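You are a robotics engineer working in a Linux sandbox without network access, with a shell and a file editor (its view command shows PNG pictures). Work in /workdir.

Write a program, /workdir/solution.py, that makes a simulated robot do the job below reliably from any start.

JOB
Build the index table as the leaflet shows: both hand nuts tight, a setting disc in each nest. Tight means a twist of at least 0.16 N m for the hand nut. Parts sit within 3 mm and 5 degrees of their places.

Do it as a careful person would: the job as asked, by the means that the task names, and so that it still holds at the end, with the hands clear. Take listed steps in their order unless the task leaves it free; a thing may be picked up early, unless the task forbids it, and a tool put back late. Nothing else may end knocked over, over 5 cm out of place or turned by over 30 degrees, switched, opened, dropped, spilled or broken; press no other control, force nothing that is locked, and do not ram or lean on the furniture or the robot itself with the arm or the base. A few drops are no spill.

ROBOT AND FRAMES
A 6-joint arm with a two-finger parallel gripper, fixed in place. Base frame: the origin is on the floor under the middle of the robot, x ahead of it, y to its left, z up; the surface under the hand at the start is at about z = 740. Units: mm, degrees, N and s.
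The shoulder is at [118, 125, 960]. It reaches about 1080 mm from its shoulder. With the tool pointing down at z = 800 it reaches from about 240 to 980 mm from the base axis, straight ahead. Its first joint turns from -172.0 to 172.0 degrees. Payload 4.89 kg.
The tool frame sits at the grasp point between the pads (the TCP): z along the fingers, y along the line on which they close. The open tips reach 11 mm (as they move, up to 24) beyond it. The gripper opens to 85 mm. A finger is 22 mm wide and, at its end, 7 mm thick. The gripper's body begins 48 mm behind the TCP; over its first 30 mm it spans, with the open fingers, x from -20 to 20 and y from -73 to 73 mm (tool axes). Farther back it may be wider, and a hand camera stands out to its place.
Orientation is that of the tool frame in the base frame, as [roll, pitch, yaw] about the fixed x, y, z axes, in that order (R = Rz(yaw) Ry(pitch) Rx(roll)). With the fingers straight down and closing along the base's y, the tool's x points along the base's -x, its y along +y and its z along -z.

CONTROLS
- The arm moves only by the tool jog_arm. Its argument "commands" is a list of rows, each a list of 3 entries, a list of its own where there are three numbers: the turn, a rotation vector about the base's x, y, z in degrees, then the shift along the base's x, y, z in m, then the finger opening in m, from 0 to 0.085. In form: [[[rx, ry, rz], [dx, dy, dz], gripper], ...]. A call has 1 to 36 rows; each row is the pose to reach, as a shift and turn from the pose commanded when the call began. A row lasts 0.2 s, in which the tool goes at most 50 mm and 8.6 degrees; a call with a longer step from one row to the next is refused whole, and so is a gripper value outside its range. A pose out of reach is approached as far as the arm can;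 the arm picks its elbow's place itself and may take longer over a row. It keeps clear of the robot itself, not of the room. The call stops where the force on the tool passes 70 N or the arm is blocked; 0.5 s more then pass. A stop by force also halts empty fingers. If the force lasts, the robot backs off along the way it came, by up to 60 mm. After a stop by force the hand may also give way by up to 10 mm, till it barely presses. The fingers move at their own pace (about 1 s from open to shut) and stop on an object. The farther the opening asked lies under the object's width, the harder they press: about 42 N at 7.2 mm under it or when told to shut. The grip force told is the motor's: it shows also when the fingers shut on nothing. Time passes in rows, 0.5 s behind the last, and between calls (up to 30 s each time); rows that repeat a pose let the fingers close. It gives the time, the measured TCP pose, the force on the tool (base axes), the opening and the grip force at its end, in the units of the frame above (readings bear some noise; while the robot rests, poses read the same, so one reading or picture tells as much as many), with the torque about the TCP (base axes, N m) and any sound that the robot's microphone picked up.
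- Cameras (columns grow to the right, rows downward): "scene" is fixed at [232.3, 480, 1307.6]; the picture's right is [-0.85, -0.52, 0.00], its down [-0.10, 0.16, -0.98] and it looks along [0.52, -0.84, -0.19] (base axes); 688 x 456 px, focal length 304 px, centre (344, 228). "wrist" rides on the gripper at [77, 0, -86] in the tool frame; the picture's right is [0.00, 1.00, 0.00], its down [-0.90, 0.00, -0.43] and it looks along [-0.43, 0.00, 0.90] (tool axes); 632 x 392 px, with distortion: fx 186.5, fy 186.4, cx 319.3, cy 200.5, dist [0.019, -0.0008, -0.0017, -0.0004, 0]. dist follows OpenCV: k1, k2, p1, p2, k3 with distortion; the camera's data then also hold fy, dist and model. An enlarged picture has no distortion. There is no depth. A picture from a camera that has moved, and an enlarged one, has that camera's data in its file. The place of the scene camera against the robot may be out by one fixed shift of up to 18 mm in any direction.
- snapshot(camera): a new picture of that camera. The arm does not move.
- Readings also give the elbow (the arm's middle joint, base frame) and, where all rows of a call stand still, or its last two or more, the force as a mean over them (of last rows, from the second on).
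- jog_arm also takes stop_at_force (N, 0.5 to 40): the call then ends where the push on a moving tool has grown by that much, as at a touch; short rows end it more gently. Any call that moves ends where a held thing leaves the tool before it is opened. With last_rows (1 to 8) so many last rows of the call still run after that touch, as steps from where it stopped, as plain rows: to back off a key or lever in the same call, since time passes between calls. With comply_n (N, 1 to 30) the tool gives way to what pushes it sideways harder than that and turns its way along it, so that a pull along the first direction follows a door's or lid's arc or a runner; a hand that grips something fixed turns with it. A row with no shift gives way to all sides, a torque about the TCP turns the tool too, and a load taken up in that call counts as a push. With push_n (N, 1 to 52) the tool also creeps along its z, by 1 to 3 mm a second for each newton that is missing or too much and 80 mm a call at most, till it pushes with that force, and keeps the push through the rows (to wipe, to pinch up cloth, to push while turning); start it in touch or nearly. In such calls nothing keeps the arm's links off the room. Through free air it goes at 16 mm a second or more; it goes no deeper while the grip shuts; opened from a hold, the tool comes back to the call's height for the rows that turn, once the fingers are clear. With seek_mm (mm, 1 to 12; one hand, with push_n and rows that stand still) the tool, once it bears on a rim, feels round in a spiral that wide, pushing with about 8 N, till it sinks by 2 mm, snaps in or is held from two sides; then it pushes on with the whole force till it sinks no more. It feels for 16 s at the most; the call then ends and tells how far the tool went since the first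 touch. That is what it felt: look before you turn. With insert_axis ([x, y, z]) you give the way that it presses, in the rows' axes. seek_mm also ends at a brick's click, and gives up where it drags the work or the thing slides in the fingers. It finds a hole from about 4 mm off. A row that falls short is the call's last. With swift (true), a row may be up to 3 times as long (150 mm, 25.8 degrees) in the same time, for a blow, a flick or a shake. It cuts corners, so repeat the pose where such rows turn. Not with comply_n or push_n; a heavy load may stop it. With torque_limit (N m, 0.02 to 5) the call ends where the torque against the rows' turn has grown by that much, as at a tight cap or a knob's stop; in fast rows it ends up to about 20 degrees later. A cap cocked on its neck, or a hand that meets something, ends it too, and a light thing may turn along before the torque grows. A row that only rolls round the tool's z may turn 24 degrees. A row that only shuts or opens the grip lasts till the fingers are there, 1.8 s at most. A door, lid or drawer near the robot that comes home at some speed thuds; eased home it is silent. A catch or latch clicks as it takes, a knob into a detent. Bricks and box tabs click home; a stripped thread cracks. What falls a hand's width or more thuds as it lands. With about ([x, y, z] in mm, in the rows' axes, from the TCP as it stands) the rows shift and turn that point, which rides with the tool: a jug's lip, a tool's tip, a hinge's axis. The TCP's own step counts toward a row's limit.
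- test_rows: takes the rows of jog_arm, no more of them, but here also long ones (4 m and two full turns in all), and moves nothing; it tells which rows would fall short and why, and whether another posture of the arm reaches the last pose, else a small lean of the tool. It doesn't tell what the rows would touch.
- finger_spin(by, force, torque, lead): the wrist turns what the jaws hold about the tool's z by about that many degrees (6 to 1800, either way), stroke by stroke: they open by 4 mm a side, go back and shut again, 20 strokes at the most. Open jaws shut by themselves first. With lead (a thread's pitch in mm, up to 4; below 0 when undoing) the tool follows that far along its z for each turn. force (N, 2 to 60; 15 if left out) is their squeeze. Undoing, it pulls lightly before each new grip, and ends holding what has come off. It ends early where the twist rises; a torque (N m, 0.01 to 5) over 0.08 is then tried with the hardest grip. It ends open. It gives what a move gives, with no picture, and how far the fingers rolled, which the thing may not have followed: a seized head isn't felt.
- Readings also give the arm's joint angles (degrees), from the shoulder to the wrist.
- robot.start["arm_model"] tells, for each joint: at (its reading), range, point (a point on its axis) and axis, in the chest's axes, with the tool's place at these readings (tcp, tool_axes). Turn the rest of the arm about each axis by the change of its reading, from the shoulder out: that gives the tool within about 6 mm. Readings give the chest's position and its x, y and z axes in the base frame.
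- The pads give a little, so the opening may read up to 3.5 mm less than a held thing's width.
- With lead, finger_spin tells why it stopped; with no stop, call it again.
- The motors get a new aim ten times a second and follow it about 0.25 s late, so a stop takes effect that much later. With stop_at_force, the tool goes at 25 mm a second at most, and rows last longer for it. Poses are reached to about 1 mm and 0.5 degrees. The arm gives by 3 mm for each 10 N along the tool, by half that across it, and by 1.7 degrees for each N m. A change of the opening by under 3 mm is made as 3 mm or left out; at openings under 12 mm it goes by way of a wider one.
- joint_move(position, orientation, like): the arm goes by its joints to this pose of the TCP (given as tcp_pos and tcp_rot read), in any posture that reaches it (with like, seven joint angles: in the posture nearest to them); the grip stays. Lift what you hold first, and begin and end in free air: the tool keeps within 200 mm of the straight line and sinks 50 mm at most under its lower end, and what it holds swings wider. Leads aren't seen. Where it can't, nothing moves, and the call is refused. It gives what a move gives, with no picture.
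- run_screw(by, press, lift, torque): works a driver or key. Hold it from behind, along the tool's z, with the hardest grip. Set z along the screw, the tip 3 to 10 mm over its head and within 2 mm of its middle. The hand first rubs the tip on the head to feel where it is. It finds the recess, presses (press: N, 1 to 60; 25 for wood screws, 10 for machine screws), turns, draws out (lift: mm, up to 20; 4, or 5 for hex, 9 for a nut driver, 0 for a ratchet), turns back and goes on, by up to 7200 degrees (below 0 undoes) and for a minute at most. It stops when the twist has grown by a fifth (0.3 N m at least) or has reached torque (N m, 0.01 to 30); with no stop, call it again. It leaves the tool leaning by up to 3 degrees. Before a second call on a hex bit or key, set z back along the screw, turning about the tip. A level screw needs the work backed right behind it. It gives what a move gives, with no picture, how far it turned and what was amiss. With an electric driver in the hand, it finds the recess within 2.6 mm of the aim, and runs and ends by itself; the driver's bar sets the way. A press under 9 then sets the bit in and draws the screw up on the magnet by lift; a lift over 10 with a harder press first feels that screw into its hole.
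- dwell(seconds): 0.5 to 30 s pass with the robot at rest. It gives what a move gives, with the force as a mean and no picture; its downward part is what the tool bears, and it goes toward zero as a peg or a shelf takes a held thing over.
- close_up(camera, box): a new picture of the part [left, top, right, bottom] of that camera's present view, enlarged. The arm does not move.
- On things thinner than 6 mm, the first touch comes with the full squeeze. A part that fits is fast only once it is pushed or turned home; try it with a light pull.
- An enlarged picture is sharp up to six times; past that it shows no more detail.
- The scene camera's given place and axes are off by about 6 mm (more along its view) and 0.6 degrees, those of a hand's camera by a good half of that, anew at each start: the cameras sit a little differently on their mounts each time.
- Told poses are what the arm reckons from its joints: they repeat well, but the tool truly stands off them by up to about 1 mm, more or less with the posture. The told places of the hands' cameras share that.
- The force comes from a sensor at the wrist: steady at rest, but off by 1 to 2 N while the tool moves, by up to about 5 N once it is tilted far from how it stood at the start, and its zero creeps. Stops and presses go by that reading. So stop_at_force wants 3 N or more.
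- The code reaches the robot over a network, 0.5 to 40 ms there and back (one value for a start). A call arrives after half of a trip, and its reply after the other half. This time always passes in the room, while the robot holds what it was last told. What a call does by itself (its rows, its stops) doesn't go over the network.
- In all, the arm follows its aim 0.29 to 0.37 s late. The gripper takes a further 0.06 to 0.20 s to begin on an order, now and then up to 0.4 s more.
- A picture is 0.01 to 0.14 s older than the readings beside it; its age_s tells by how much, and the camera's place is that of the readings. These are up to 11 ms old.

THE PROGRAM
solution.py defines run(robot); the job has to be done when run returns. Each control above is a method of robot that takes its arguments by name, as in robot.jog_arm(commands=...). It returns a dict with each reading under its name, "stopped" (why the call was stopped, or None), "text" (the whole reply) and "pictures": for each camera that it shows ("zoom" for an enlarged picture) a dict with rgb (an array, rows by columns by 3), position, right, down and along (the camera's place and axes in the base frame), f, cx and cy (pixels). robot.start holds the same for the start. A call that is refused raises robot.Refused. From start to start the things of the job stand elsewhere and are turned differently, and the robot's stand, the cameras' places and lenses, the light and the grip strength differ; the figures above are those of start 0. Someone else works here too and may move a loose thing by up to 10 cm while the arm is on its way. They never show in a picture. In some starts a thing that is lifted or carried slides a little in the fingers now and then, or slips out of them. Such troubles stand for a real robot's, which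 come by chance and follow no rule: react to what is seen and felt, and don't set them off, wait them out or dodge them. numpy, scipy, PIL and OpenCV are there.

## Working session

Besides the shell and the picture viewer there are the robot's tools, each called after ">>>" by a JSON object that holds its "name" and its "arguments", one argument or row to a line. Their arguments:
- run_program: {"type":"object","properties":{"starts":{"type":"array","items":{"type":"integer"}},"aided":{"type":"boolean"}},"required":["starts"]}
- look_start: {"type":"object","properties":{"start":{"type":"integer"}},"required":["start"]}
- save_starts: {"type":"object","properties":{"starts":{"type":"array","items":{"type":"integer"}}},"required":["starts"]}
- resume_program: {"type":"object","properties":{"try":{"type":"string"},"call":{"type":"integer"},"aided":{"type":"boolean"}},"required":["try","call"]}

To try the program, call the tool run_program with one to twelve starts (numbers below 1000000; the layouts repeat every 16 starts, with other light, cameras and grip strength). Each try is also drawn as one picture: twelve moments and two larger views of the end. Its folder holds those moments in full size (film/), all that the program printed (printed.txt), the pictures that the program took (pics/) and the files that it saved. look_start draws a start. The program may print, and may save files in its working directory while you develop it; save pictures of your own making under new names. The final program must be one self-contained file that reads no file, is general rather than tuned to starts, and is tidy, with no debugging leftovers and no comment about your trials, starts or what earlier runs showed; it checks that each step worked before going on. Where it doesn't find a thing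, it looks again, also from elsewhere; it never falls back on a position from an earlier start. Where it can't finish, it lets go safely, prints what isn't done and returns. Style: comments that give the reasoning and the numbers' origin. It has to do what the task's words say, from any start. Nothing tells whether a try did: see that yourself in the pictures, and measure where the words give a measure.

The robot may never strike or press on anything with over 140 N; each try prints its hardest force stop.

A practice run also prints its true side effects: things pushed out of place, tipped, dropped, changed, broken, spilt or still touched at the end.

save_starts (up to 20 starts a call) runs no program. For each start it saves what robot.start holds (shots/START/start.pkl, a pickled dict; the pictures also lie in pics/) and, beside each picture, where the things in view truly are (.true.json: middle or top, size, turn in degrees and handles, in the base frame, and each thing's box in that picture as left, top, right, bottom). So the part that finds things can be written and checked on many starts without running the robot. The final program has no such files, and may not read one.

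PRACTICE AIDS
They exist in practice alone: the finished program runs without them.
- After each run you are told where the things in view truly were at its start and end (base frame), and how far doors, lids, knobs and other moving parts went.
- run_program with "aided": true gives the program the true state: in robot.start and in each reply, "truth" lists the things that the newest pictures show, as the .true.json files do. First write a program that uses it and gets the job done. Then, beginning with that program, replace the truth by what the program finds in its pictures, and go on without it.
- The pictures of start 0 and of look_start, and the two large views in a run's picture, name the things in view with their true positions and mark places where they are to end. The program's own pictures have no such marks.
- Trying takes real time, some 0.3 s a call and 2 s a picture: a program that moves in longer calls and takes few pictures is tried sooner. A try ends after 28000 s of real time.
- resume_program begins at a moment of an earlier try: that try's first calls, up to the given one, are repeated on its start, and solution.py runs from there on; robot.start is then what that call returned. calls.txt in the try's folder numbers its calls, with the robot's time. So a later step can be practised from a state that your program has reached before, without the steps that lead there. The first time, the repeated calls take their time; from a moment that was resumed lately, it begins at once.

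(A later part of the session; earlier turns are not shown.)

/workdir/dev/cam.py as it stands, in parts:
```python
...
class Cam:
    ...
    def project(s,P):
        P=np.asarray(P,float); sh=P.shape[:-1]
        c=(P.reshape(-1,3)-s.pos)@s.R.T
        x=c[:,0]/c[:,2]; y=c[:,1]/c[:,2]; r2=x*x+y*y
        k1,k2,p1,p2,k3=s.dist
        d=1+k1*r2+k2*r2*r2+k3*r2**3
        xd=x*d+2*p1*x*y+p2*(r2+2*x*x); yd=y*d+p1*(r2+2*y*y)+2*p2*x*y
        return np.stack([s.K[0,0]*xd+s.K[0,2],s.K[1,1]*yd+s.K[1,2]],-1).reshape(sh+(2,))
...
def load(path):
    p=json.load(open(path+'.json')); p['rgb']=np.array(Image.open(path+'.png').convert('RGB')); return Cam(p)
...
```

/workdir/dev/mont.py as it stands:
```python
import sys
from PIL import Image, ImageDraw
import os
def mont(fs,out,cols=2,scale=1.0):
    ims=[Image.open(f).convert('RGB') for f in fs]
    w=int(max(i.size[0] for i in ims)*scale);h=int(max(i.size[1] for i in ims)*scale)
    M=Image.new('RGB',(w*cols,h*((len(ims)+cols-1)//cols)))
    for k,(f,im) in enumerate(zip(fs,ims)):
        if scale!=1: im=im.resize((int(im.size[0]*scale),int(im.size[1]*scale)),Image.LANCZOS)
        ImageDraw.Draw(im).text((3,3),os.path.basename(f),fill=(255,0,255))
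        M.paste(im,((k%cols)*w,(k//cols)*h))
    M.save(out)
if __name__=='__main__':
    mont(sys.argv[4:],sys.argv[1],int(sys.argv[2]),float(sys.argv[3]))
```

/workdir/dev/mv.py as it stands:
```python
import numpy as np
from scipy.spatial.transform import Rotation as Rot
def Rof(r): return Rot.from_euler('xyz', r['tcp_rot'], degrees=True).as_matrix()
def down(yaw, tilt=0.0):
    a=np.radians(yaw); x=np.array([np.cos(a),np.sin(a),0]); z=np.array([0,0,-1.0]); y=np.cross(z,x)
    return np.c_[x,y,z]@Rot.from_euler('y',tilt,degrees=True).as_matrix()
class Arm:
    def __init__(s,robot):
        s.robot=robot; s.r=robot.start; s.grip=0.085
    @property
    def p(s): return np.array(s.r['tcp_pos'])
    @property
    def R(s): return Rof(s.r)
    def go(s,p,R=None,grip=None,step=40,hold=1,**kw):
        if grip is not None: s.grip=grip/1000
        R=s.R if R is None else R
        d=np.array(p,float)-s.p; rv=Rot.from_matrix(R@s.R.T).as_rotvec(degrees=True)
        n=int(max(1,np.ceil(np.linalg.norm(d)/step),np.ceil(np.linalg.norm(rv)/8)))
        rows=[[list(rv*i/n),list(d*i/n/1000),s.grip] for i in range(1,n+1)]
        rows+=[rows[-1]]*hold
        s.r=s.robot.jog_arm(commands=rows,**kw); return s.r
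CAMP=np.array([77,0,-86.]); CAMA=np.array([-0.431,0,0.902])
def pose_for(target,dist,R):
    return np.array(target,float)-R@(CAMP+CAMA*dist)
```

>>> {"name": "run_program", "arguments": {
  "starts": [0]
}}

```text
start 0: the program ran to its end; ended at 198 s after 124 calls; force stops 0; side effects: none; picture: runs/007_start0/film.png
truly, at the start (base frame, mm): bed plate middle [569.0, -499.0, 788.0], turned -135.0 degrees; short bush middle [418.0, -468.0, 745.0], turned -4.0 degrees; tall bush middle [525.0, -370.0, 748.0], turned 145.0 degrees; driver wheel middle [278.0, -668.0, 759.0], turned -130.0 degrees; star wheel middle [420.0, -814.0, 755.0], turned -38.0 degrees; toothed pulley middle [619.0, -663.0, 750.0], turned -164.0 degrees; dial plate middle [714.0, -206.0, 753.0], turned -17.0 degrees; disc nest middle [924.0, -320.0, 748.0], turned -65.0 degrees; setting disc middle [179.0, -769.0, 746.0], turned 38.0 degrees; disc nest middle [909.0, -84.0, 748.0], turned -22.0 degrees; setting disc middle [461.0, -954.0, 746.0], turned 161.0 degrees; disc nest middle [949.0, -184.0, 748.0], turned -151.0 degrees; setting disc middle [205.0, -879.0, 746.0], turned -129.0 degrees; disc nest middle [937.0, -499.0, 748.0], turned -10.0 degrees; setting disc middle [361.0, -943.0, 746.0], turned 30.0 degrees; hand nut middle [459.0, -420.0, 750.0], turned 65.0 degrees
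truly, at the end (base frame, mm): bed plate middle [569.0, -499.0, 788.0], turned -135.0 degrees; short bush middle [418.0, -468.0, 745.0], turned -4.0 degrees; tall bush middle [525.0, -370.0, 748.0], turned 145.0 degrees; driver wheel middle [278.0, -668.0, 759.0], turned -130.0 degrees; star wheel middle [420.0, -814.0, 755.0], turned -38.0 degrees; toothed pulley middle [619.0, -663.0, 750.0], turned -164.0 degrees; dial plate middle [714.0, -206.0, 753.0], turned -17.0 degrees; disc nest middle [924.0, -320.0, 748.0], turned -65.0 degrees; disc nest middle [909.0, -84.0, 748.0], turned -22.0 degrees; setting disc middle [461.0, -954.0, 746.0], turned 161.0 degrees; disc nest middle [949.0, -184.0, 748.0], turned -151.0 degrees; disc nest middle [937.0, -499.0, 748.0], turned -10.0 degrees; setting disc middle [361.0, -943.0, 746.0], turned 30.0 degrees; hand nut middle [459.0, -420.0, 750.0], turned 65.0 degrees; hand nut middle [777.0, -494.0, 750.0], turned -157.0 degrees; leaflet middle [754.0, -765.0, 873.0], turned -139.0 degrees
os': [601.3, -200.2, 949.8], 'tcp_rot': [179.9, 0.0, 160.0], 'contact_force': [0.2, 0.1, -0.1], 'wrist_torque': [-0.02, 0.02, 0.0], 'gripper_width': 85.2}
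0.5 {'time_s': 10.4, 'tcp_pos': [601.2, -200.2, 949.8], 'tcp_rot': [179.9, 0.0, 160.0], 'contact_force': [-0.1, 0.0, 0.0], 'wrist_torque': [0.0, -0.01, 0.0], 'gripper_width': 85.2}
0.5 {'time_s': 11.4, 'tcp_pos': [602.0, -199.6, 949.8], 'tcp_rot': [179.9, 0.0, 160.0], 'contact_force': [0.2, 0.0, 0.1], 'wrist_torque': [-0.01, 0.03, 0.0], 'gripper_width': 85.2}
-0.5 {'time_s': 12.5, 'tcp_pos': [602.0, -199.6, 949.8], 'tcp_rot': [179.9, 0.0, 160.0], 'contact_force': [0.2, 0.1, 0.0], 'wrist_torque': [-0.02, 0.04, 0.0], 'gripper_width': 85.2}
-0.5 {'time_s': 13.5, 'tcp_pos': [601.0, -200.0, 950.0], 'tcp_rot': [179.9, 0.0, 160.0], 'contact_force': [0.0, 0.1, 0.2], 'wrist_torque': [-0.03, 0.01, -0.01], 'gripper_width': 85.2}
-0.5 {'time_s': 14.6, 'tcp_pos': [600.6, -199.3, 950.1], 'tcp_rot': [179.9, 0.0, 160.0], 'contact_force': [0.1, 0.2, 0.0], 'wrist_torque': [-0.03, 0.02, -0.01], 'gripper_width': 85.2}
0 {'time_s': 15.7, 'tcp_pos': [600.6, -199.4, 950.1], 'tcp_rot': [179.9, 0.0, 160.0], 'contact_force': [0.2, 0.1, 0.1], 'wrist_torque': [-0.03, 0.03, -0.01], 'gripper_width': 85.2}
0 {'time_s': 16.7, 'tcp_pos': [600.6, -199.4, 950.1], 'tcp_rot': [179.9, 0.0, 160.0], 'contact_force': [0.2, 0.0, 0.1], 'wrist_torque': [-0.01, 0.03, 0.0], 'gripper_width': 85.2}
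{'time_s': 17.7, 'tcp_pos': [600.6, -199.4, 950.1], 'tcp_rot': [179.9, 0.0, 160.0], 'contact_force': [0.2, 0.0, 0.0], 'wrist_torque': [-0.01, 0.02, -0.01], 'gripper_width': 85.2}
{'time_s': 18.7, 'tcp_pos': [600.6, -199.4, 950.1], 'tcp_rot': [179.9, 0.0, 160.0], 'contact_force': [0.2, 0.0, 0.0], 'wrist_torque': [-0.01, 0.03, -0.01], 'gripper_width': 85.2}
{'time_s': 20.4, 'tcp_pos': [601.0, -199.3, 940.0], 'tcp_rot': [179.9, 0.0, 160.0], 'contact_force': [0.3, 0.2, 0.2], 'wrist_torque': [-0.03, 0.05, -0.01], 'gripper_width': 85.2}
{'time_s': 22.1, 'tcp_pos': [600.8, -199.5, 929.9], 'tcp_rot': [179.9, 0.0, 160.0], 'contact_force': [-0.1, 0.2, 0.2], 'wrist_torque': [-0.03, -0.02, -0.01], 'gripper_width': 85.2}
{'time_s': 23.7, 'tcp_pos': [600.7, -199.3, 919.8], 'tcp_rot': [179.9, 0.0, 160.0], 'contact_force': [0.1, 0.2, 0.1], 'wrist_torque': [-0.04, 0.01, 0.0], 'gripper_width': 85.2}
{'time_s': 25.4, 'tcp_pos': [600.9, -199.2, 909.8], 'tcp_rot': [179.9, 0.0, 160.0], 'contact_force': [0.0, 0.1, 0.1], 'wrist_torque': [-0.02, -0.01, 0.0], 'gripper_width': 85.2}
```

```bash
cd /workdir && head -8 runs/007_start0/printed.txt | cut -c1-110; ls runs/007_start0; python3 - <<'EOF'
import pickle,numpy as np,sys
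sys.path.insert(0,'dev')
from mv import *
L=pickle.load(open('runs/007_start0/log.pkl','rb'))
for i,(n,p,r,pic) in enumerate(L):
    R=Rot.from_euler('xyz',r,degrees=True).as_matrix()
    if i%6==0: print(i,n,np.round(R.T@(pic['position']-np.array(p)),2),np.round(R.T@pic['along'],4),np.round(R.T@pic['right'],4),pic['f'],pic['cx'],pic['cy'])
print([(i,l[0]) for i,l in enumerate(L)])
EOF
F=($(ls runs/007_start0/pics/*zoom.png)); python3 dev/mont.py pics/a.png 2 1 ${F[@]: -8}
```

```text
0 {'time_s': 2.9, 'tcp_pos': [599.8, -199.8, 949.8], 'tcp_rot': [179.9, 0.0, 160.0], 'contact_force': [0.2, -0
0 {'time_s': 4.0, 'tcp_pos': [599.8, -199.8, 949.7], 'tcp_rot': [179.9, 0.0, 160.0], 'contact_force': [0.4, 0.
0 {'time_s': 5.1, 'tcp_pos': [599.8, -199.8, 949.7], 'tcp_rot': [179.9, 0.0, 160.0], 'contact_force': [0.1, 0.
0.2 {'time_s': 6.1, 'tcp_pos': [599.8, -199.8, 949.7], 'tcp_rot': [179.9, 0.0, 160.0], 'contact_force': [0.4, 
0.2 {'time_s': 7.2, 'tcp_pos': [599.8, -199.8, 949.7], 'tcp_rot': [179.9, 0.0, 160.0], 'contact_force': [0.3, 
0.2 {'time_s': 8.2, 'tcp_pos': [599.8, -199.8, 949.7], 'tcp_rot': [179.9, 0.0, 160.0], 'contact_force': [0.0, 
0.5 {'time_s': 9.3, 'tcp_pos': [601.3, -200.2, 949.8], 'tcp_rot': [179.9, 0.0, 160.0], 'contact_force': [0.2, 
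0.5 {'time_s': 10.4, 'tcp_pos': [601.2, -200.2, 949.8], 'tcp_rot': [179.9, 0.0, 160.0], 'contact_force': [-0.1
calls.txt
film
film.png
log.pkl
pics
printed.txt
solution.py
0 dial [ 76.37   0.   -86.57] [-0.4306  0.001   0.9026] [ 1.4e-03  1.0e+00 -3.0e-04] 416.1 316.3 384.7
6 nest [ 76.16   0.22 -86.53] [-0.4307  0.001   0.9025] [ 1.e-03  1.e+00 -7.e-04] 1076.6 317.3 583.8
12 nut [ 77.04  -0.1  -86.33] [-0.4297  0.0011  0.903 ] [ 1.4e-03  1.0e+00 -5.0e-04] 1115.3 317.6 597.7
18 short [ 76.67  -0.28 -86.52] [-0.4306  0.0012  0.9026] [ 1.5000e-03  1.0001e+00 -7.0000e-04] 1115.3 317.6 597.7
24 disc [ 76.45   0.19 -86.5 ] [-0.4289  0.0015  0.9033] [ 0.0013  1.     -0.0011] 1076.6 317.3 583.8
30 pulley [ 76.65   0.33 -86.58] [-4.292e-01  8.000e-04  9.032e-01] [-0.e+00  1.e+00 -7.e-04] 1115.3 317.6 597.7
36 post [ 76.44  -0.11 -86.51] [-0.4317  0.0012  0.902 ] [ 3.0e-04  1.0e+00 -1.2e-03] 1117.0 317.6 711.1
[(0, 'dial'), (1, 'dial'), (2, 'dial'), (3, 'dial'), (4, 'nest'), (5, 'nest'), (6, 'nest'), (7, 'tall'), (8, 'tall'), (9, 'tall'), (10, 'tall'), (11, 'nut'), (12, 'nut'), (13, 'nut'), (14, 'nut'), (15, 'short'), (16, 'short'), (17, 'short'), (18, 'short'), (19, 'driver'), (20, 'driver'), (21, 'driver'), (22, 'driver'), (23, 'disc'), (24, 'disc'), (25, 'disc'), (26, 'star'), (27, 'star'), (28, 'star'), (29, 'pulley'), (30, 'pulley'), (31, 'pulley'), (32, 'bed'), (33, 'bed'), (34, 'post'), (35, 'post'), (36, 'post'), (37, 'post'), (38, 'post'), (39, 'post'), (40, 'post'), (41, 'post')]
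```

View /workdir/pics/a.png

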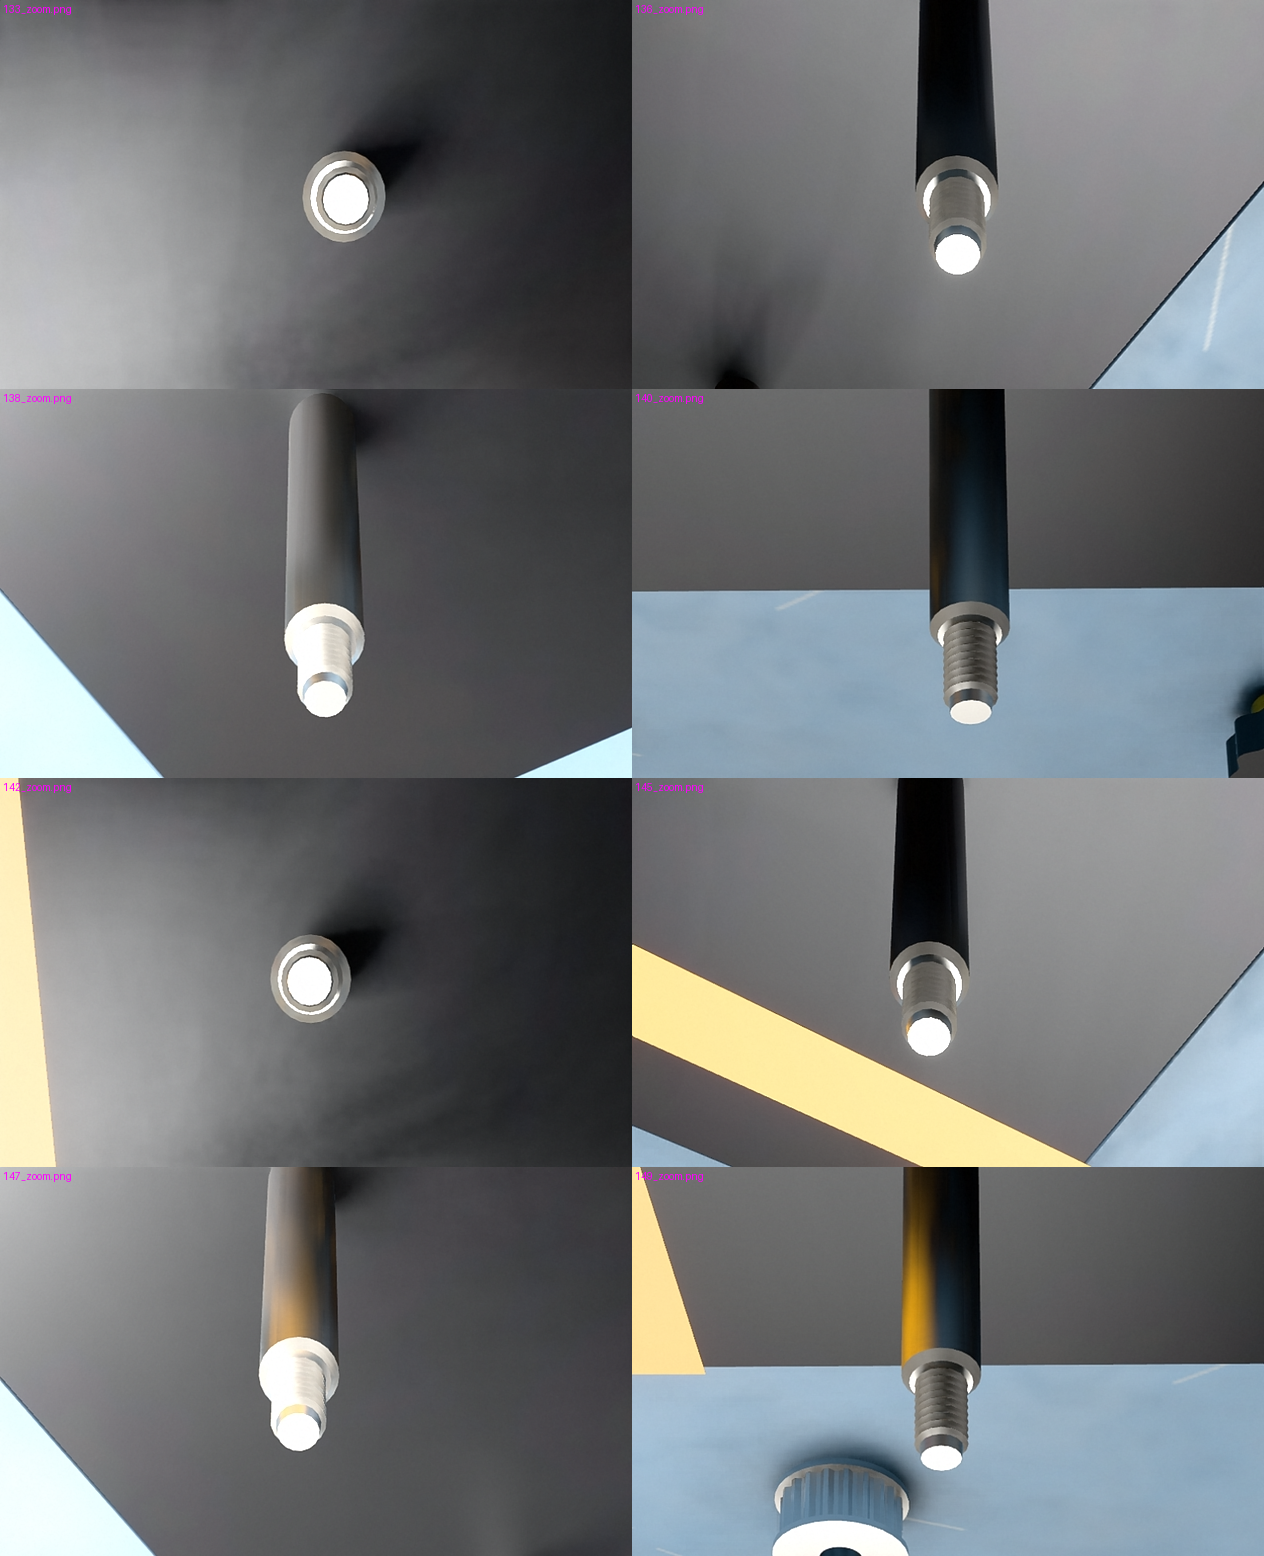

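```bash
cd /workdir && cat > dev/ba0.py <<'EOF'
import pickle,numpy as np,sys,cv2,copy
sys.path.insert(0,'dev')
from cam import *
from scipy.spatial.transform import Rotation as Rot
from scipy.optimize import least_squares
from scipy.ndimage import map_coordinates
L=pickle.load(open('runs/007_start0/log.pkl','rb'))
cams=[Cam(l[3]) for l in L]; names=[l[0] for l in L]
for i in range(34,38): names[i]='postS'
for i in range(38,42): names[i]='postD'
pos={'dial':[714,-206],'nest':[909,-84],'tall':[525,-370],'nut':[459,-420],'short':[418,-468],'driver':[278,-668],'disc':[179,-769],'star':[420,-814],'pulley':[619,-663],'postS':[569+38,-499+38],'postD':[569-33,-499-33]}
def corr(c,x):
    c=copy.copy(c); c.pos=c.pos+c.R.T@x[:3]; c.R=Rot.from_rotvec(np.radians(x[3:6])).as_matrix()@c.R; return c
# dark-bore / bright-tip blobs as point features
H={'dial':766,'tall':756,'nut':761,'short':750,'driver':779,'star':771,'pulley':760,'postS':837,'postD':831,'disc':752}
RAD={'dial':6.3,'tall':12.4,'nut':4.2,'short':12.4,'driver':6.3,'star':6.3,'pulley':6.3,'postS':3,'postD':3,'disc':17.8}
th=np.linspace(0,2*np.pi,90,endpoint=False)
def circ(x,y,z,r): return np.c_[x+r*np.cos(th),y+r*np.sin(th),np.full(len(th),z)]
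def grads(c):
    g=cv2.GaussianBlur(np.sqrt(c.rgb.astype(np.float32)),(0,0),1.0)
    return cv2.Sobel(g,-1,1,0)/8,cv2.Sobel(g,-1,0,1)/8
G=[grads(c) for c in cams]
def samp(a,p): return cv2.remap(a,p[...,0].astype(np.float32),p[...,1].astype(np.float32),cv2.INTER_LINEAR)
def normals(p):
    t=np.roll(p,-1,0)-np.roll(p,1,0); t/=np.linalg.norm(t,axis=1)[:,None]; return np.c_[t[:,1],-t[:,0]]
def resp(i,q,n):
    gx,gy=G[i]; return np.linalg.norm(samp(gx,q)*n[...,0:1]+samp(gy,q)*n[...,1:2],axis=-1)
def shift_search(i,p,n,S):
    s=np.stack(np.meshgrid(np.arange(-S,S+1),np.arange(-S,S+1)),-1).reshape(-1,1,2)
    sc=np.sqrt(resp(i,p[None]+s,n[None])).mean(1); return s[sc.argmax(),0]
def edges(i,p,n,Lr):
    t=np.arange(-Lr,Lr+.1,.25); r=resp(i,p[:,None]+n[:,None]*t[None,:,None],n[:,None])
    k=r.argmax(1); return p+n*t[k][:,None]
if __name__=='__main__':
    keys=list(H); obs=[]
    for i,(c,nm) in enumerate(zip(cams,names)):
        if nm not in H: continue
        p=c.project(circ(*pos[nm],H[nm],RAD[nm])); n=normals(p)
        s=shift_search(i,p,n,60); obs.append([i,nm,edges(i,p+s,n,5),n])
    x=np.r_[np.zeros(6),np.concatenate([pos[k]+[H[k],RAD[k]] for k in keys])]
    def res(x):
        out=[]
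        for i,nm,q,n in obs:
            k=6+4*keys.index(nm); p=corr(cams[i],x).project(circ(*x[k:k+4]))
            out.append(((p-q)*n).sum(1))
        return np.concatenate(out)
    for it in range(3):
        x=least_squares(res,x,loss='cauchy',f_scale=2).x
        rr=res(x).reshape(len(obs),-1)
        for o,r in zip(obs,rr):
            i,nm=o[:2]; k=6+4*keys.index(nm); p=corr(cams[i],x).project(circ(*x[k:k+4])); n=normals(p)
            s=shift_search(i,p,n,8); o[2]=edges(i,p+s,n,3); o[3]=n
            if it==2: print(i,nm,s,np.round(np.linalg.lstsq(n,r,rcond=None)[0]/cams[i].K[0,0]*200,2))
    print(np.round(x[:6],3))
    for j,k in enumerate(keys): print(k,np.round(x[6+4*j:10+4*j],2))
    np.save('dev/x0.npy',x)
EOF
python3 dev/ba0.py
```

```text
0 dial [0 0] [0.23 0.05]
1 dial [0 0] [0.25 0.07]
2 dial [0 0] [ 0.08 -0.  ]
3 dial [-1  0] [ 0.28 -0.02]
7 tall [ 1 -2] [-0.17  0.32]
8 tall [0 0] [-0.07  0.09]
9 tall [-1  0] [ 0.13 -0.08]
10 tall [0 0] [0.02 0.05]
11 nut [0 0] [-0.    0.02]
12 nut [0 0] [ 0.08 -0.03]
13 nut [1 1] [-0.21 -0.1 ]
14 nut [ 0 -1] [-0.08  0.21]
15 short [0 3] [ 0.14 -0.26]
16 short [0 0] [ 0.03 -0.04]
17 short [ 0 -1] [-0.05  0.13]
18 short [-1  1] [ 0.02 -0.12]
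19 driver [ 0 -1] [0.1  0.27]
20 driver [0 0] [0.04 0.2 ]
21 driver [-1  0] [ 0.21 -0.09]
22 driver [0 0] [ 0.16 -0.03]
23 disc [3 4] [-0.57 -0.49]
24 disc [-4  1] [ 0.57 -0.27]
25 disc [8 3] [-0.39  0.1 ]
26 star [0 0] [0.05 0.17]
27 star [0 0] [-0.02  0.04]
28 star [0 0] [ 0.12 -0.1 ]
29 pulley [0 0] [-0.01 -0.35]
30 pulley [0 0] [-0.01 -0.04]
31 pulley [1 0] [-0.15  0.08]
34 postS [-1  0] [0.1  0.08]
35 postS [0 0] [-0.03 -0.01]
36 postS [0 1] [ 0.11 -0.1 ]
37 postS [0 0] [-0.08  0.06]
38 postD [1 1] [-0.11 -0.13]
39 postD [-1 -1] [0.16 0.15]
40 postD [ 0 -1] [0.01 0.27]
41 postD [0 1] [-0.01 -0.25]
[ 2.085  1.764 -7.395  0.155  0.112 -0.182]
dial [ 714.09 -206.31  765.62    6.64]
tall [ 525.68 -370.23  756.07   13.06]
nut [ 458.82 -420.01  761.47    4.32]
short [ 418.57 -468.    750.93   12.64]
driver [ 285.7  -659.14  779.73    6.24]
star [ 420.07 -814.35  771.54    6.2 ]
pulley [ 619.04 -663.44  760.69    6.33]
postS [ 608.4  -459.88  837.47    3.03]
postD [ 533.91 -534.07  832.49    3.04]
disc [ 179.61 -770.25  754.04   18.94]
```

```bash
cd /workdir && cat > dev/ba1.py <<'EOF'
exec(open('dev/ba0.py').read().split("if __name__")[0])
x0=np.load('dev/x0.npy'); keys=list(H); del H['disc']
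def corr2(c,x):
    c=corr(c,x); c.K=c.K.copy(); c.K[0,0]*=1+x[-1]; c.K[1,1]*=1+x[-1]; return c
obs=[]
for i,(c,nm) in enumerate(zip(cams,names)):
    if nm not in H: continue
    k=6+4*keys.index(nm); p=corr(c,x0).project(circ(*x0[k:k+4])); n=normals(p)
    s=shift_search(i,p,n,5); obs.append([i,nm,edges(i,p+s,n,3),n])
for use in (0,1):
    def res(x):
        out=[]; x=x.copy(); x[-1]*=use
        for i,nm,q,n in obs:
            k=6+4*keys.index(nm); p=corr2(cams[i],x).project(circ(*x[k:k+4]))
            out.append(((p-q)*n).sum(1))
        return np.concatenate(out)
    r=least_squares(res,np.r_[x0,0],loss='cauchy',f_scale=2); x=r.x
    print(r.cost,np.round(x[:6],3),x[-1])
    for j,k in enumerate(keys): print('  ',k,np.round(x[6+4*j:10+4*j],2))
EOF
python3 dev/ba1.py
cat > dev/orth.py <<'EOF'
exec(open('dev/ba0.py').read().split("if __name__")[0])
x0=np.load('dev/x0.npy'); keys=list(H)
C=[corr(c,x0) for c in cams]
def P(k): j=6+4*keys.index(k); return x0[j:j+2]
def plane(c,o,u,v,us,vs,res):
    U,V=np.meshgrid(np.arange(us[0],us[1],res),np.arange(vs[1],vs[0],-res))
    uv=c.project(np.array(o)+U[...,None]*np.array(u)+V[...,None]*np.array(v)).astype(np.float32)
    im=cv2.remap(c.rgb,uv[...,0],uv[...,1],cv2.INTER_CUBIC)
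    return im
def grid(im,us,vs,res,step):
    im=im.copy(); ov=im.copy()
    for a in np.arange(np.ceil(us[0]/step)*step,us[1],step):
        X=int(round((a-us[0])/res)); cv2.line(ov,(X,0),(X,im.shape[0]),(255,0,255),1); cv2.putText(im,'%d'%a,(X+1,10),0,.33,(255,255,0),1); cv2.putText(ov,'%d'%a,(X+1,10),0,.33,(255,255,0),1)
    for a in np.arange(np.ceil(vs[0]/step)*step,vs[1],step):
        Y=int(round((vs[1]-a)/res)); cv2.line(ov,(0,Y),(im.shape[1],Y),(255,0,255),1); cv2.putText(im,'%d'%a,(1,Y-1),0,.33,(255,255,0),1); cv2.putText(ov,'%d'%a,(1,Y-1),0,.33,(255,255,0),1)
    return cv2.addWeighted(im,.7,ov,.3,0)
def top(i,xy,z,yaw,half,res,step=10):
    a=np.radians(yaw); us=(-half,half)
    return grid(plane(C[i],[*xy,z],[np.cos(a),np.sin(a),0],[-np.sin(a),np.cos(a),0],us,us,res),us,us,res,step)
EOF
cat > /tmp/a.py <<'EOF'
exec(open('dev/orth.py').read())
ims=[top(19,P('driver'),756,-130,90,.25),top(26,P('star'),749,-38,90,.25),top(0,P('dial'),748,-17,90,.25),top(11,P('nut'),761.5,65,22.5,.0625,5)]
Image.fromarray(np.vstack([np.hstack(ims[:2]),np.hstack(ims[2:])])).save('pics/a.png')
EOF
python3 /tmp/a.py
```

```text
835.3398425073917 [ 2.158  1.939 -7.094  0.082  0.141 -0.198] 6909.259867920806
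   dial [ 714.1  -206.31  765.6     6.63]
   tall [ 525.69 -370.23  756.08   13.04]
   nut [ 458.83 -420.02  761.48    4.32]
   short [ 418.58 -468.01  750.94   12.62]
   driver [ 285.69 -659.16  779.74    6.23]
   star [ 420.05 -814.33  771.54    6.19]
   pulley [ 619.04 -663.43  760.7     6.32]
   postS [ 608.43 -459.91  837.52    3.02]
   postD [ 533.94 -534.09  832.54    3.03]
   disc [13236.92 -7832.82 12101.12  6971.24]
833.0136005724946 [ 2.198  3.023 -9.522 -0.236  0.152 -0.198] 0.015105564058577074
   dial [ 714.1  -206.31  765.68    6.63]
   tall [ 525.68 -370.23  756.16   13.05]
   nut [ 458.82 -420.01  761.6     4.32]
   short [ 418.58 -468.    751.01   12.62]
   driver [ 285.69 -659.15  779.86    6.23]
   star [ 420.04 -814.3   771.63    6.18]
   pulley [ 619.04 -663.43  760.78    6.32]
   postS [ 608.44 -459.9   837.6     3.03]
   postD [ 533.94 -534.08  832.6     3.04]
   disc [ 11851.64  -9188.09 -10241.05 -12472.77]
```

View /workdir/pics/a.png

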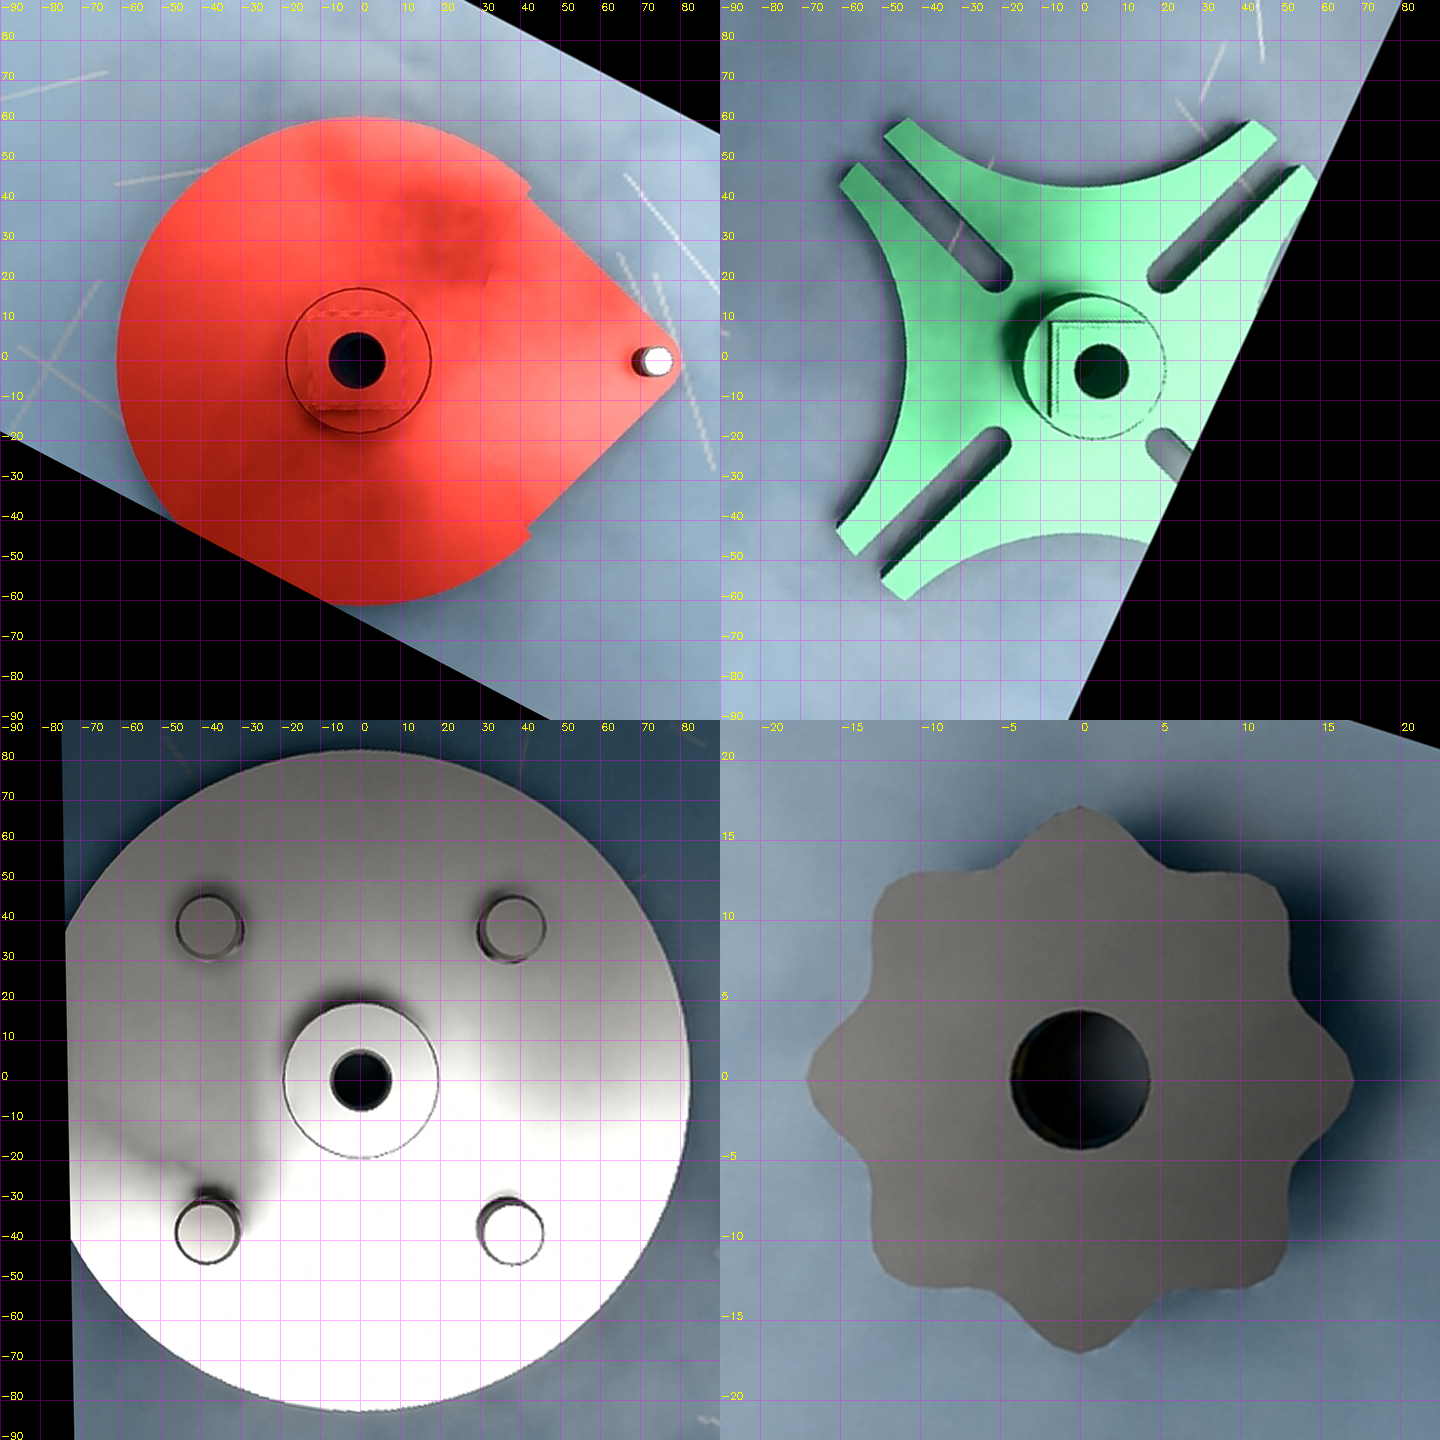

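```bash
cd /workdir && cat > /tmp/a.py <<'EOF'
exec(open('dev/orth.py').read())
def side(i,xy,us,vs,res,step=5,fwd=0):
    d=np.array(xy)-C[i].pos[:2]; d/=np.linalg.norm(d)
    o=np.array(xy)-d*fwd
    return grid(plane(C[i],[*o,740.5],[d[1],-d[0],0],[0,0,1],us,vs,res),us,vs,res,step)
L5=[load(f[:-4]) for f in sorted(__import__('glob').glob('runs/005_start0/pics/*zoom.png'))]
n0=len(C); C+= [corr(c,x0) for c in L5]
ims=[side(n0+11,P('driver'),(-22,22),(5,50),.1,5,17),side(n0+15,P('star'),(-22,22),(0,45),.1,5,17),side(n0+1,P('dial'),(-22,22),(0,45),.1,5,17.5),
side(n0+7,P('nut'),(-22,22),(-5,40),.1,5,9),side(37,P('postS'),(-22,22),(60,105),.1,5,0),side(41,P('postD'),(-22,22),(60,105),.1,5,0),
side(n0+11,P('driver'),(-22,22),(-5,40),.1,5,61),side(n0+3,[909,-84],(-22,22),(-5,40),.1,5,28.5),side(n0+17,P('pulley'),(-22,22),(-5,40),.1,5,20)]
ims=[i[:450,:440] for i in ims]
Image.fromarray(np.vstack([np.hstack(ims[k:k+3]) for k in (0,3,6)])).save('pics/a.png')
EOF
python3 /tmp/a.py
```

```text
(no output)
```

View /workdir/pics/a.png

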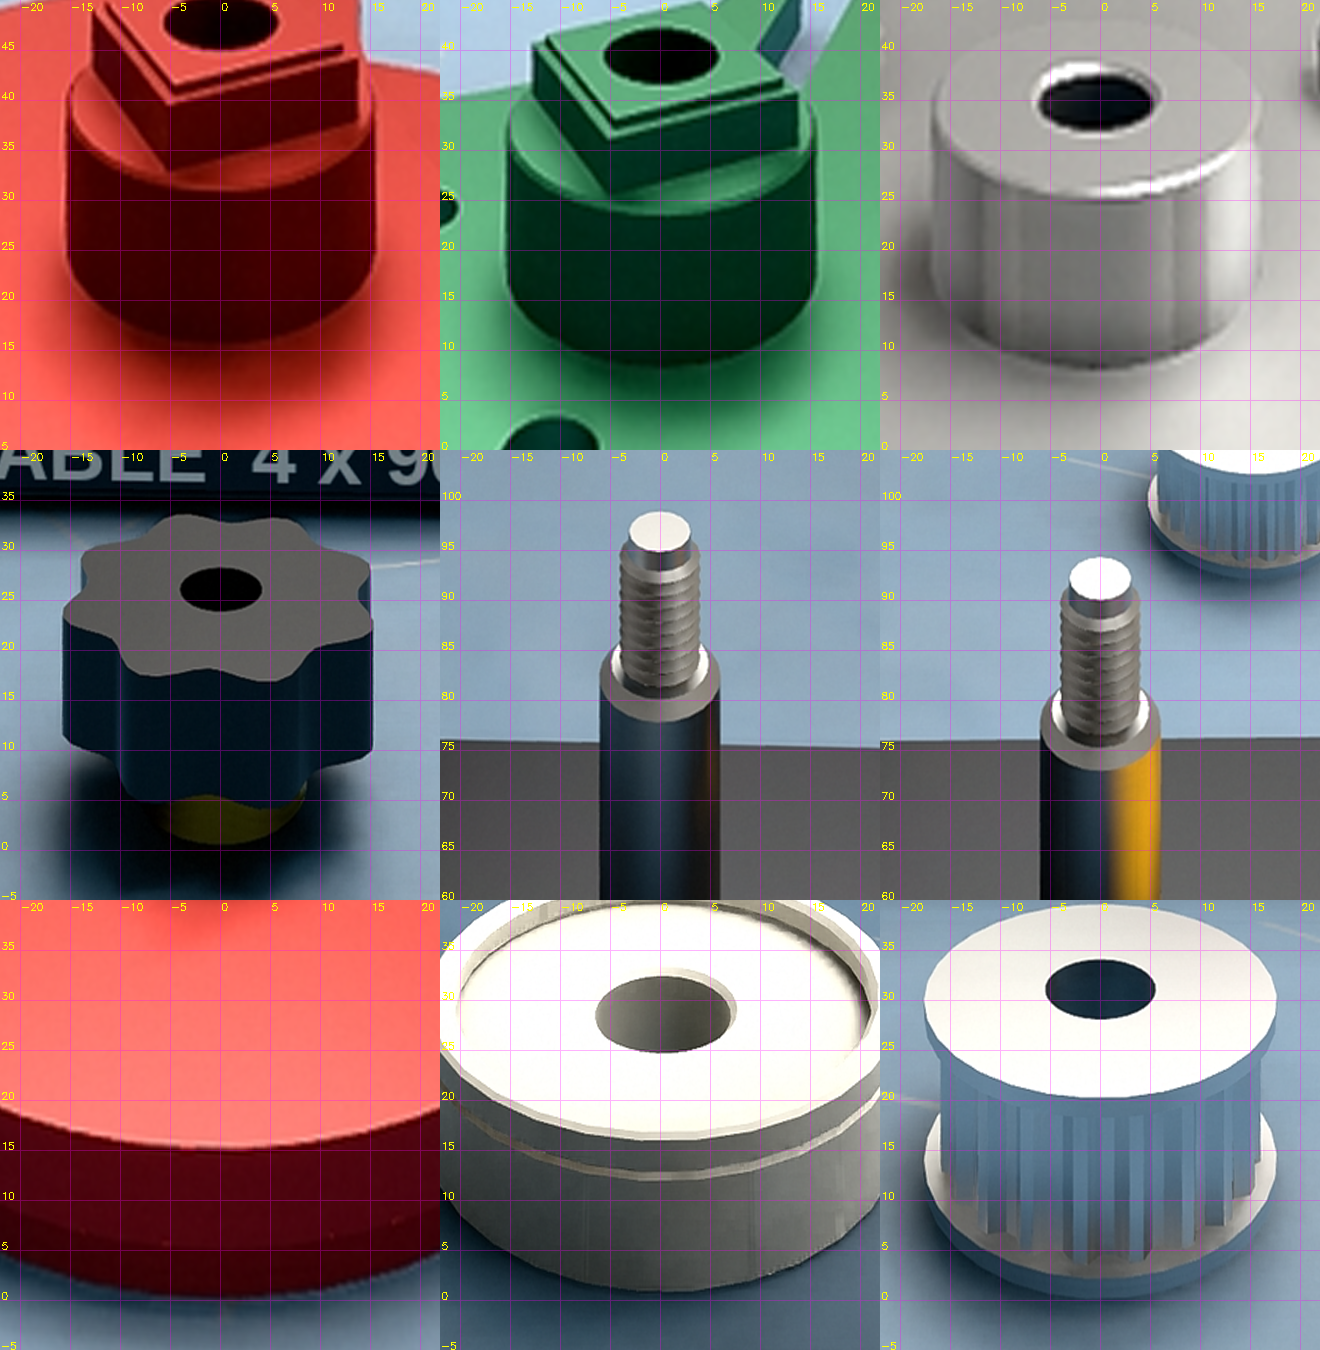

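```bash
cd /workdir && cat > /tmp/a.py <<'EOF'
exec(open('dev/orth.py').read())
from scipy.optimize import minimize
u=P('postD')-P('postS'); yaw=np.degrees(np.arctan2(u[1],u[0])); u/=np.linalg.norm(u); v=np.array([-u[1],u[0]])
ctr=P('postS')+55*u; print(ctr,yaw)
def prof(views,pts_fn,zs,rs):
    best=[]
    for z in zs:
        for r in rs:
            s=0
            for i in views:
                p=C[i].project(pts_fn(z,r)); n=normals(p); ok=(p[:,0]>2)&(p[:,1]>2)&(p[:,0]<629)&(p[:,1]<386)
                s+=np.sqrt(resp(i,p[None],n[None]))[0][ok].mean()
            best.append(s)
    B=np.array(best).reshape(len(zs),len(rs))
    from scipy.ndimage import maximum_filter
    m=(B==maximum_filter(B,7)); idx=np.argwhere(m); o=np.argsort(-B[m])[:6]
    return [(round(zs[a]-740.5,2),round(rs[b],2),round(B[a,b]/len(views),2)) for a,b in idx[o]]
def V(n): return [i for i,m in enumerate(names) if m==n]
import warnings
for nm,xy,z0,z1,r0,r1 in [('dial',P('dial'),744,752,79,85),('dial',P('dial'),760,770,4,20),('tall',P('tall'),752,759,4,15),('short',P('short'),747,753,4,15),('pulley',P('pulley'),756,763,4,22),('driver',P('driver'),750,759,58,63),('driver',P('driver'),768,782,4,20),('star',P('star'),760,774,4,20),('disc',[179.2,-769.4],749,756,15,27),('nest',[909,-84],750,759,6,30)]:
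    if nm in('disc','nest'):
        rr,zz=(24.2,752.5) if nm=='disc' else (28,756.5)
        f=lambda q:-sum(np.sqrt(resp(i,(p:=C[i].project(circ(q[0],q[1],zz,rr)))[None],normals(p)[None])).mean() for i in V(nm))
        g=[(f((xy[0]+a,xy[1]+b)),xy[0]+a,xy[1]+b) for a in np.arange(-1.5,1.5,.1) for b in np.arange(-1.5,1.5,.1)]; xy=min(g)[1:]; print(xy)
    print(nm,[tuple(map(float,t)) for t in prof(V(nm),lambda z,r:circ(*xy,z,r),np.arange(z0,z1,.2),np.arange(r0,r1,.1))])
a=np.radians(-17+45)
for k in range(1):
  f=lambda z,r,pr=None:None
g=[]
for pr in np.arange(50,55,.25):
  for da in np.arange(-1,1,.25):
    for z in np.arange(754,759,.5):
      s=0
      for k in range(4):
        b=a+np.radians(da)+k*np.pi/2
        for i in V('dial'):
            p=C[i].project(circ(*(P('dial')+pr*np.array([np.cos(b),np.sin(b)])),z,7.2)); s+=np.sqrt(resp(i,p[None],normals(p)[None])).mean()
      g.append((s,pr,da,z-740.5))
print(sorted(g)[-3:])
us=(-160,160);vs=(-90,90)
ims=[grid(plane(C[i],[*ctr,z],[*u,0],[*v,0],us,vs,.25),us,vs,.25,10) for i,z in((32,755.5),(33,755.5))]
Image.fromarray(np.vstack(ims)).save('pics/a.png')
EOF
python3 /tmp/a.py
```

```text
[ 569.43312998 -498.69520423] -135.11789752026567
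dial [(7.7, 82.5, 1.51), (3.7, 79.3, 0.12)]
dial [(25.1, 6.6, 2.11), (24.3, 17.5, 0.97), (19.9, 14.6, 0.28), (27.1, 13.8, 0.19)]
tall [(15.3, 6.3, 1.74), (15.5, 13.1, 1.39), (11.5, 4.2, 0.55), (11.5, 10.1, 0.17), (14.7, 9.9, 0.09), (16.9, 9.4, 0.09)]
short [(10.1, 7.2, 1.5), (10.3, 12.6, 1.35), (9.1, 6.4, 1.27), (10.5, 9.0, 0.15), (9.5, 10.3, 0.14), (10.5, 10.4, 0.14)]
pulley [(20.1, 6.3, 2.16), (20.1, 20.1, 1.46), (21.9, 10.7, 0.11), (21.1, 10.6, 0.11), (18.9, 10.6, 0.11), (20.1, 10.6, 0.11)]
driver [(14.9, 61.2, 1.11), (12.1, 58.7, 0.21)]
driver [(39.3, 6.2, 1.92), (30.3, 16.4, 1.07), (32.1, 17.0, 0.97), (29.1, 6.5, 0.92), (27.5, 17.6, 0.75), (27.5, 10.5, 0.67)]
star [(31.1, 6.2, 2.4), (23.3, 16.4, 1.23), (24.7, 17.0, 1.19), (23.3, 11.3, 0.94), (23.1, 7.7, 0.92), (19.9, 9.4, 0.91)]
(np.float64(179.6), np.float64(-769.0))
disc [(11.9, 20.5, 1.6), (12.3, 21.0, 1.59), (12.5, 24.1, 1.57), (12.1, 18.1, 1.4), (12.3, 17.5, 1.38), (10.9, 21.2, 1.26)]
(np.float64(909.6), np.float64(-83.5))
nest [(10.7, 8.4, 0.99), (11.9, 7.8, 0.83), (9.9, 28.6, 0.79), (14.9, 29.0, 0.79), (16.3, 28.0, 0.76), (12.3, 25.0, 0.74)]
[(np.float64(17.5391238321696), np.float64(52.5), np.float64(0.25), np.float64(15.5)), (np.float64(17.574612621882732), np.float64(52.75), np.float64(-0.75), np.float64(15.5)), (np.float64(17.624191850450323), np.float64(52.5), np.float64(0.5), np.float64(15.5))]
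```

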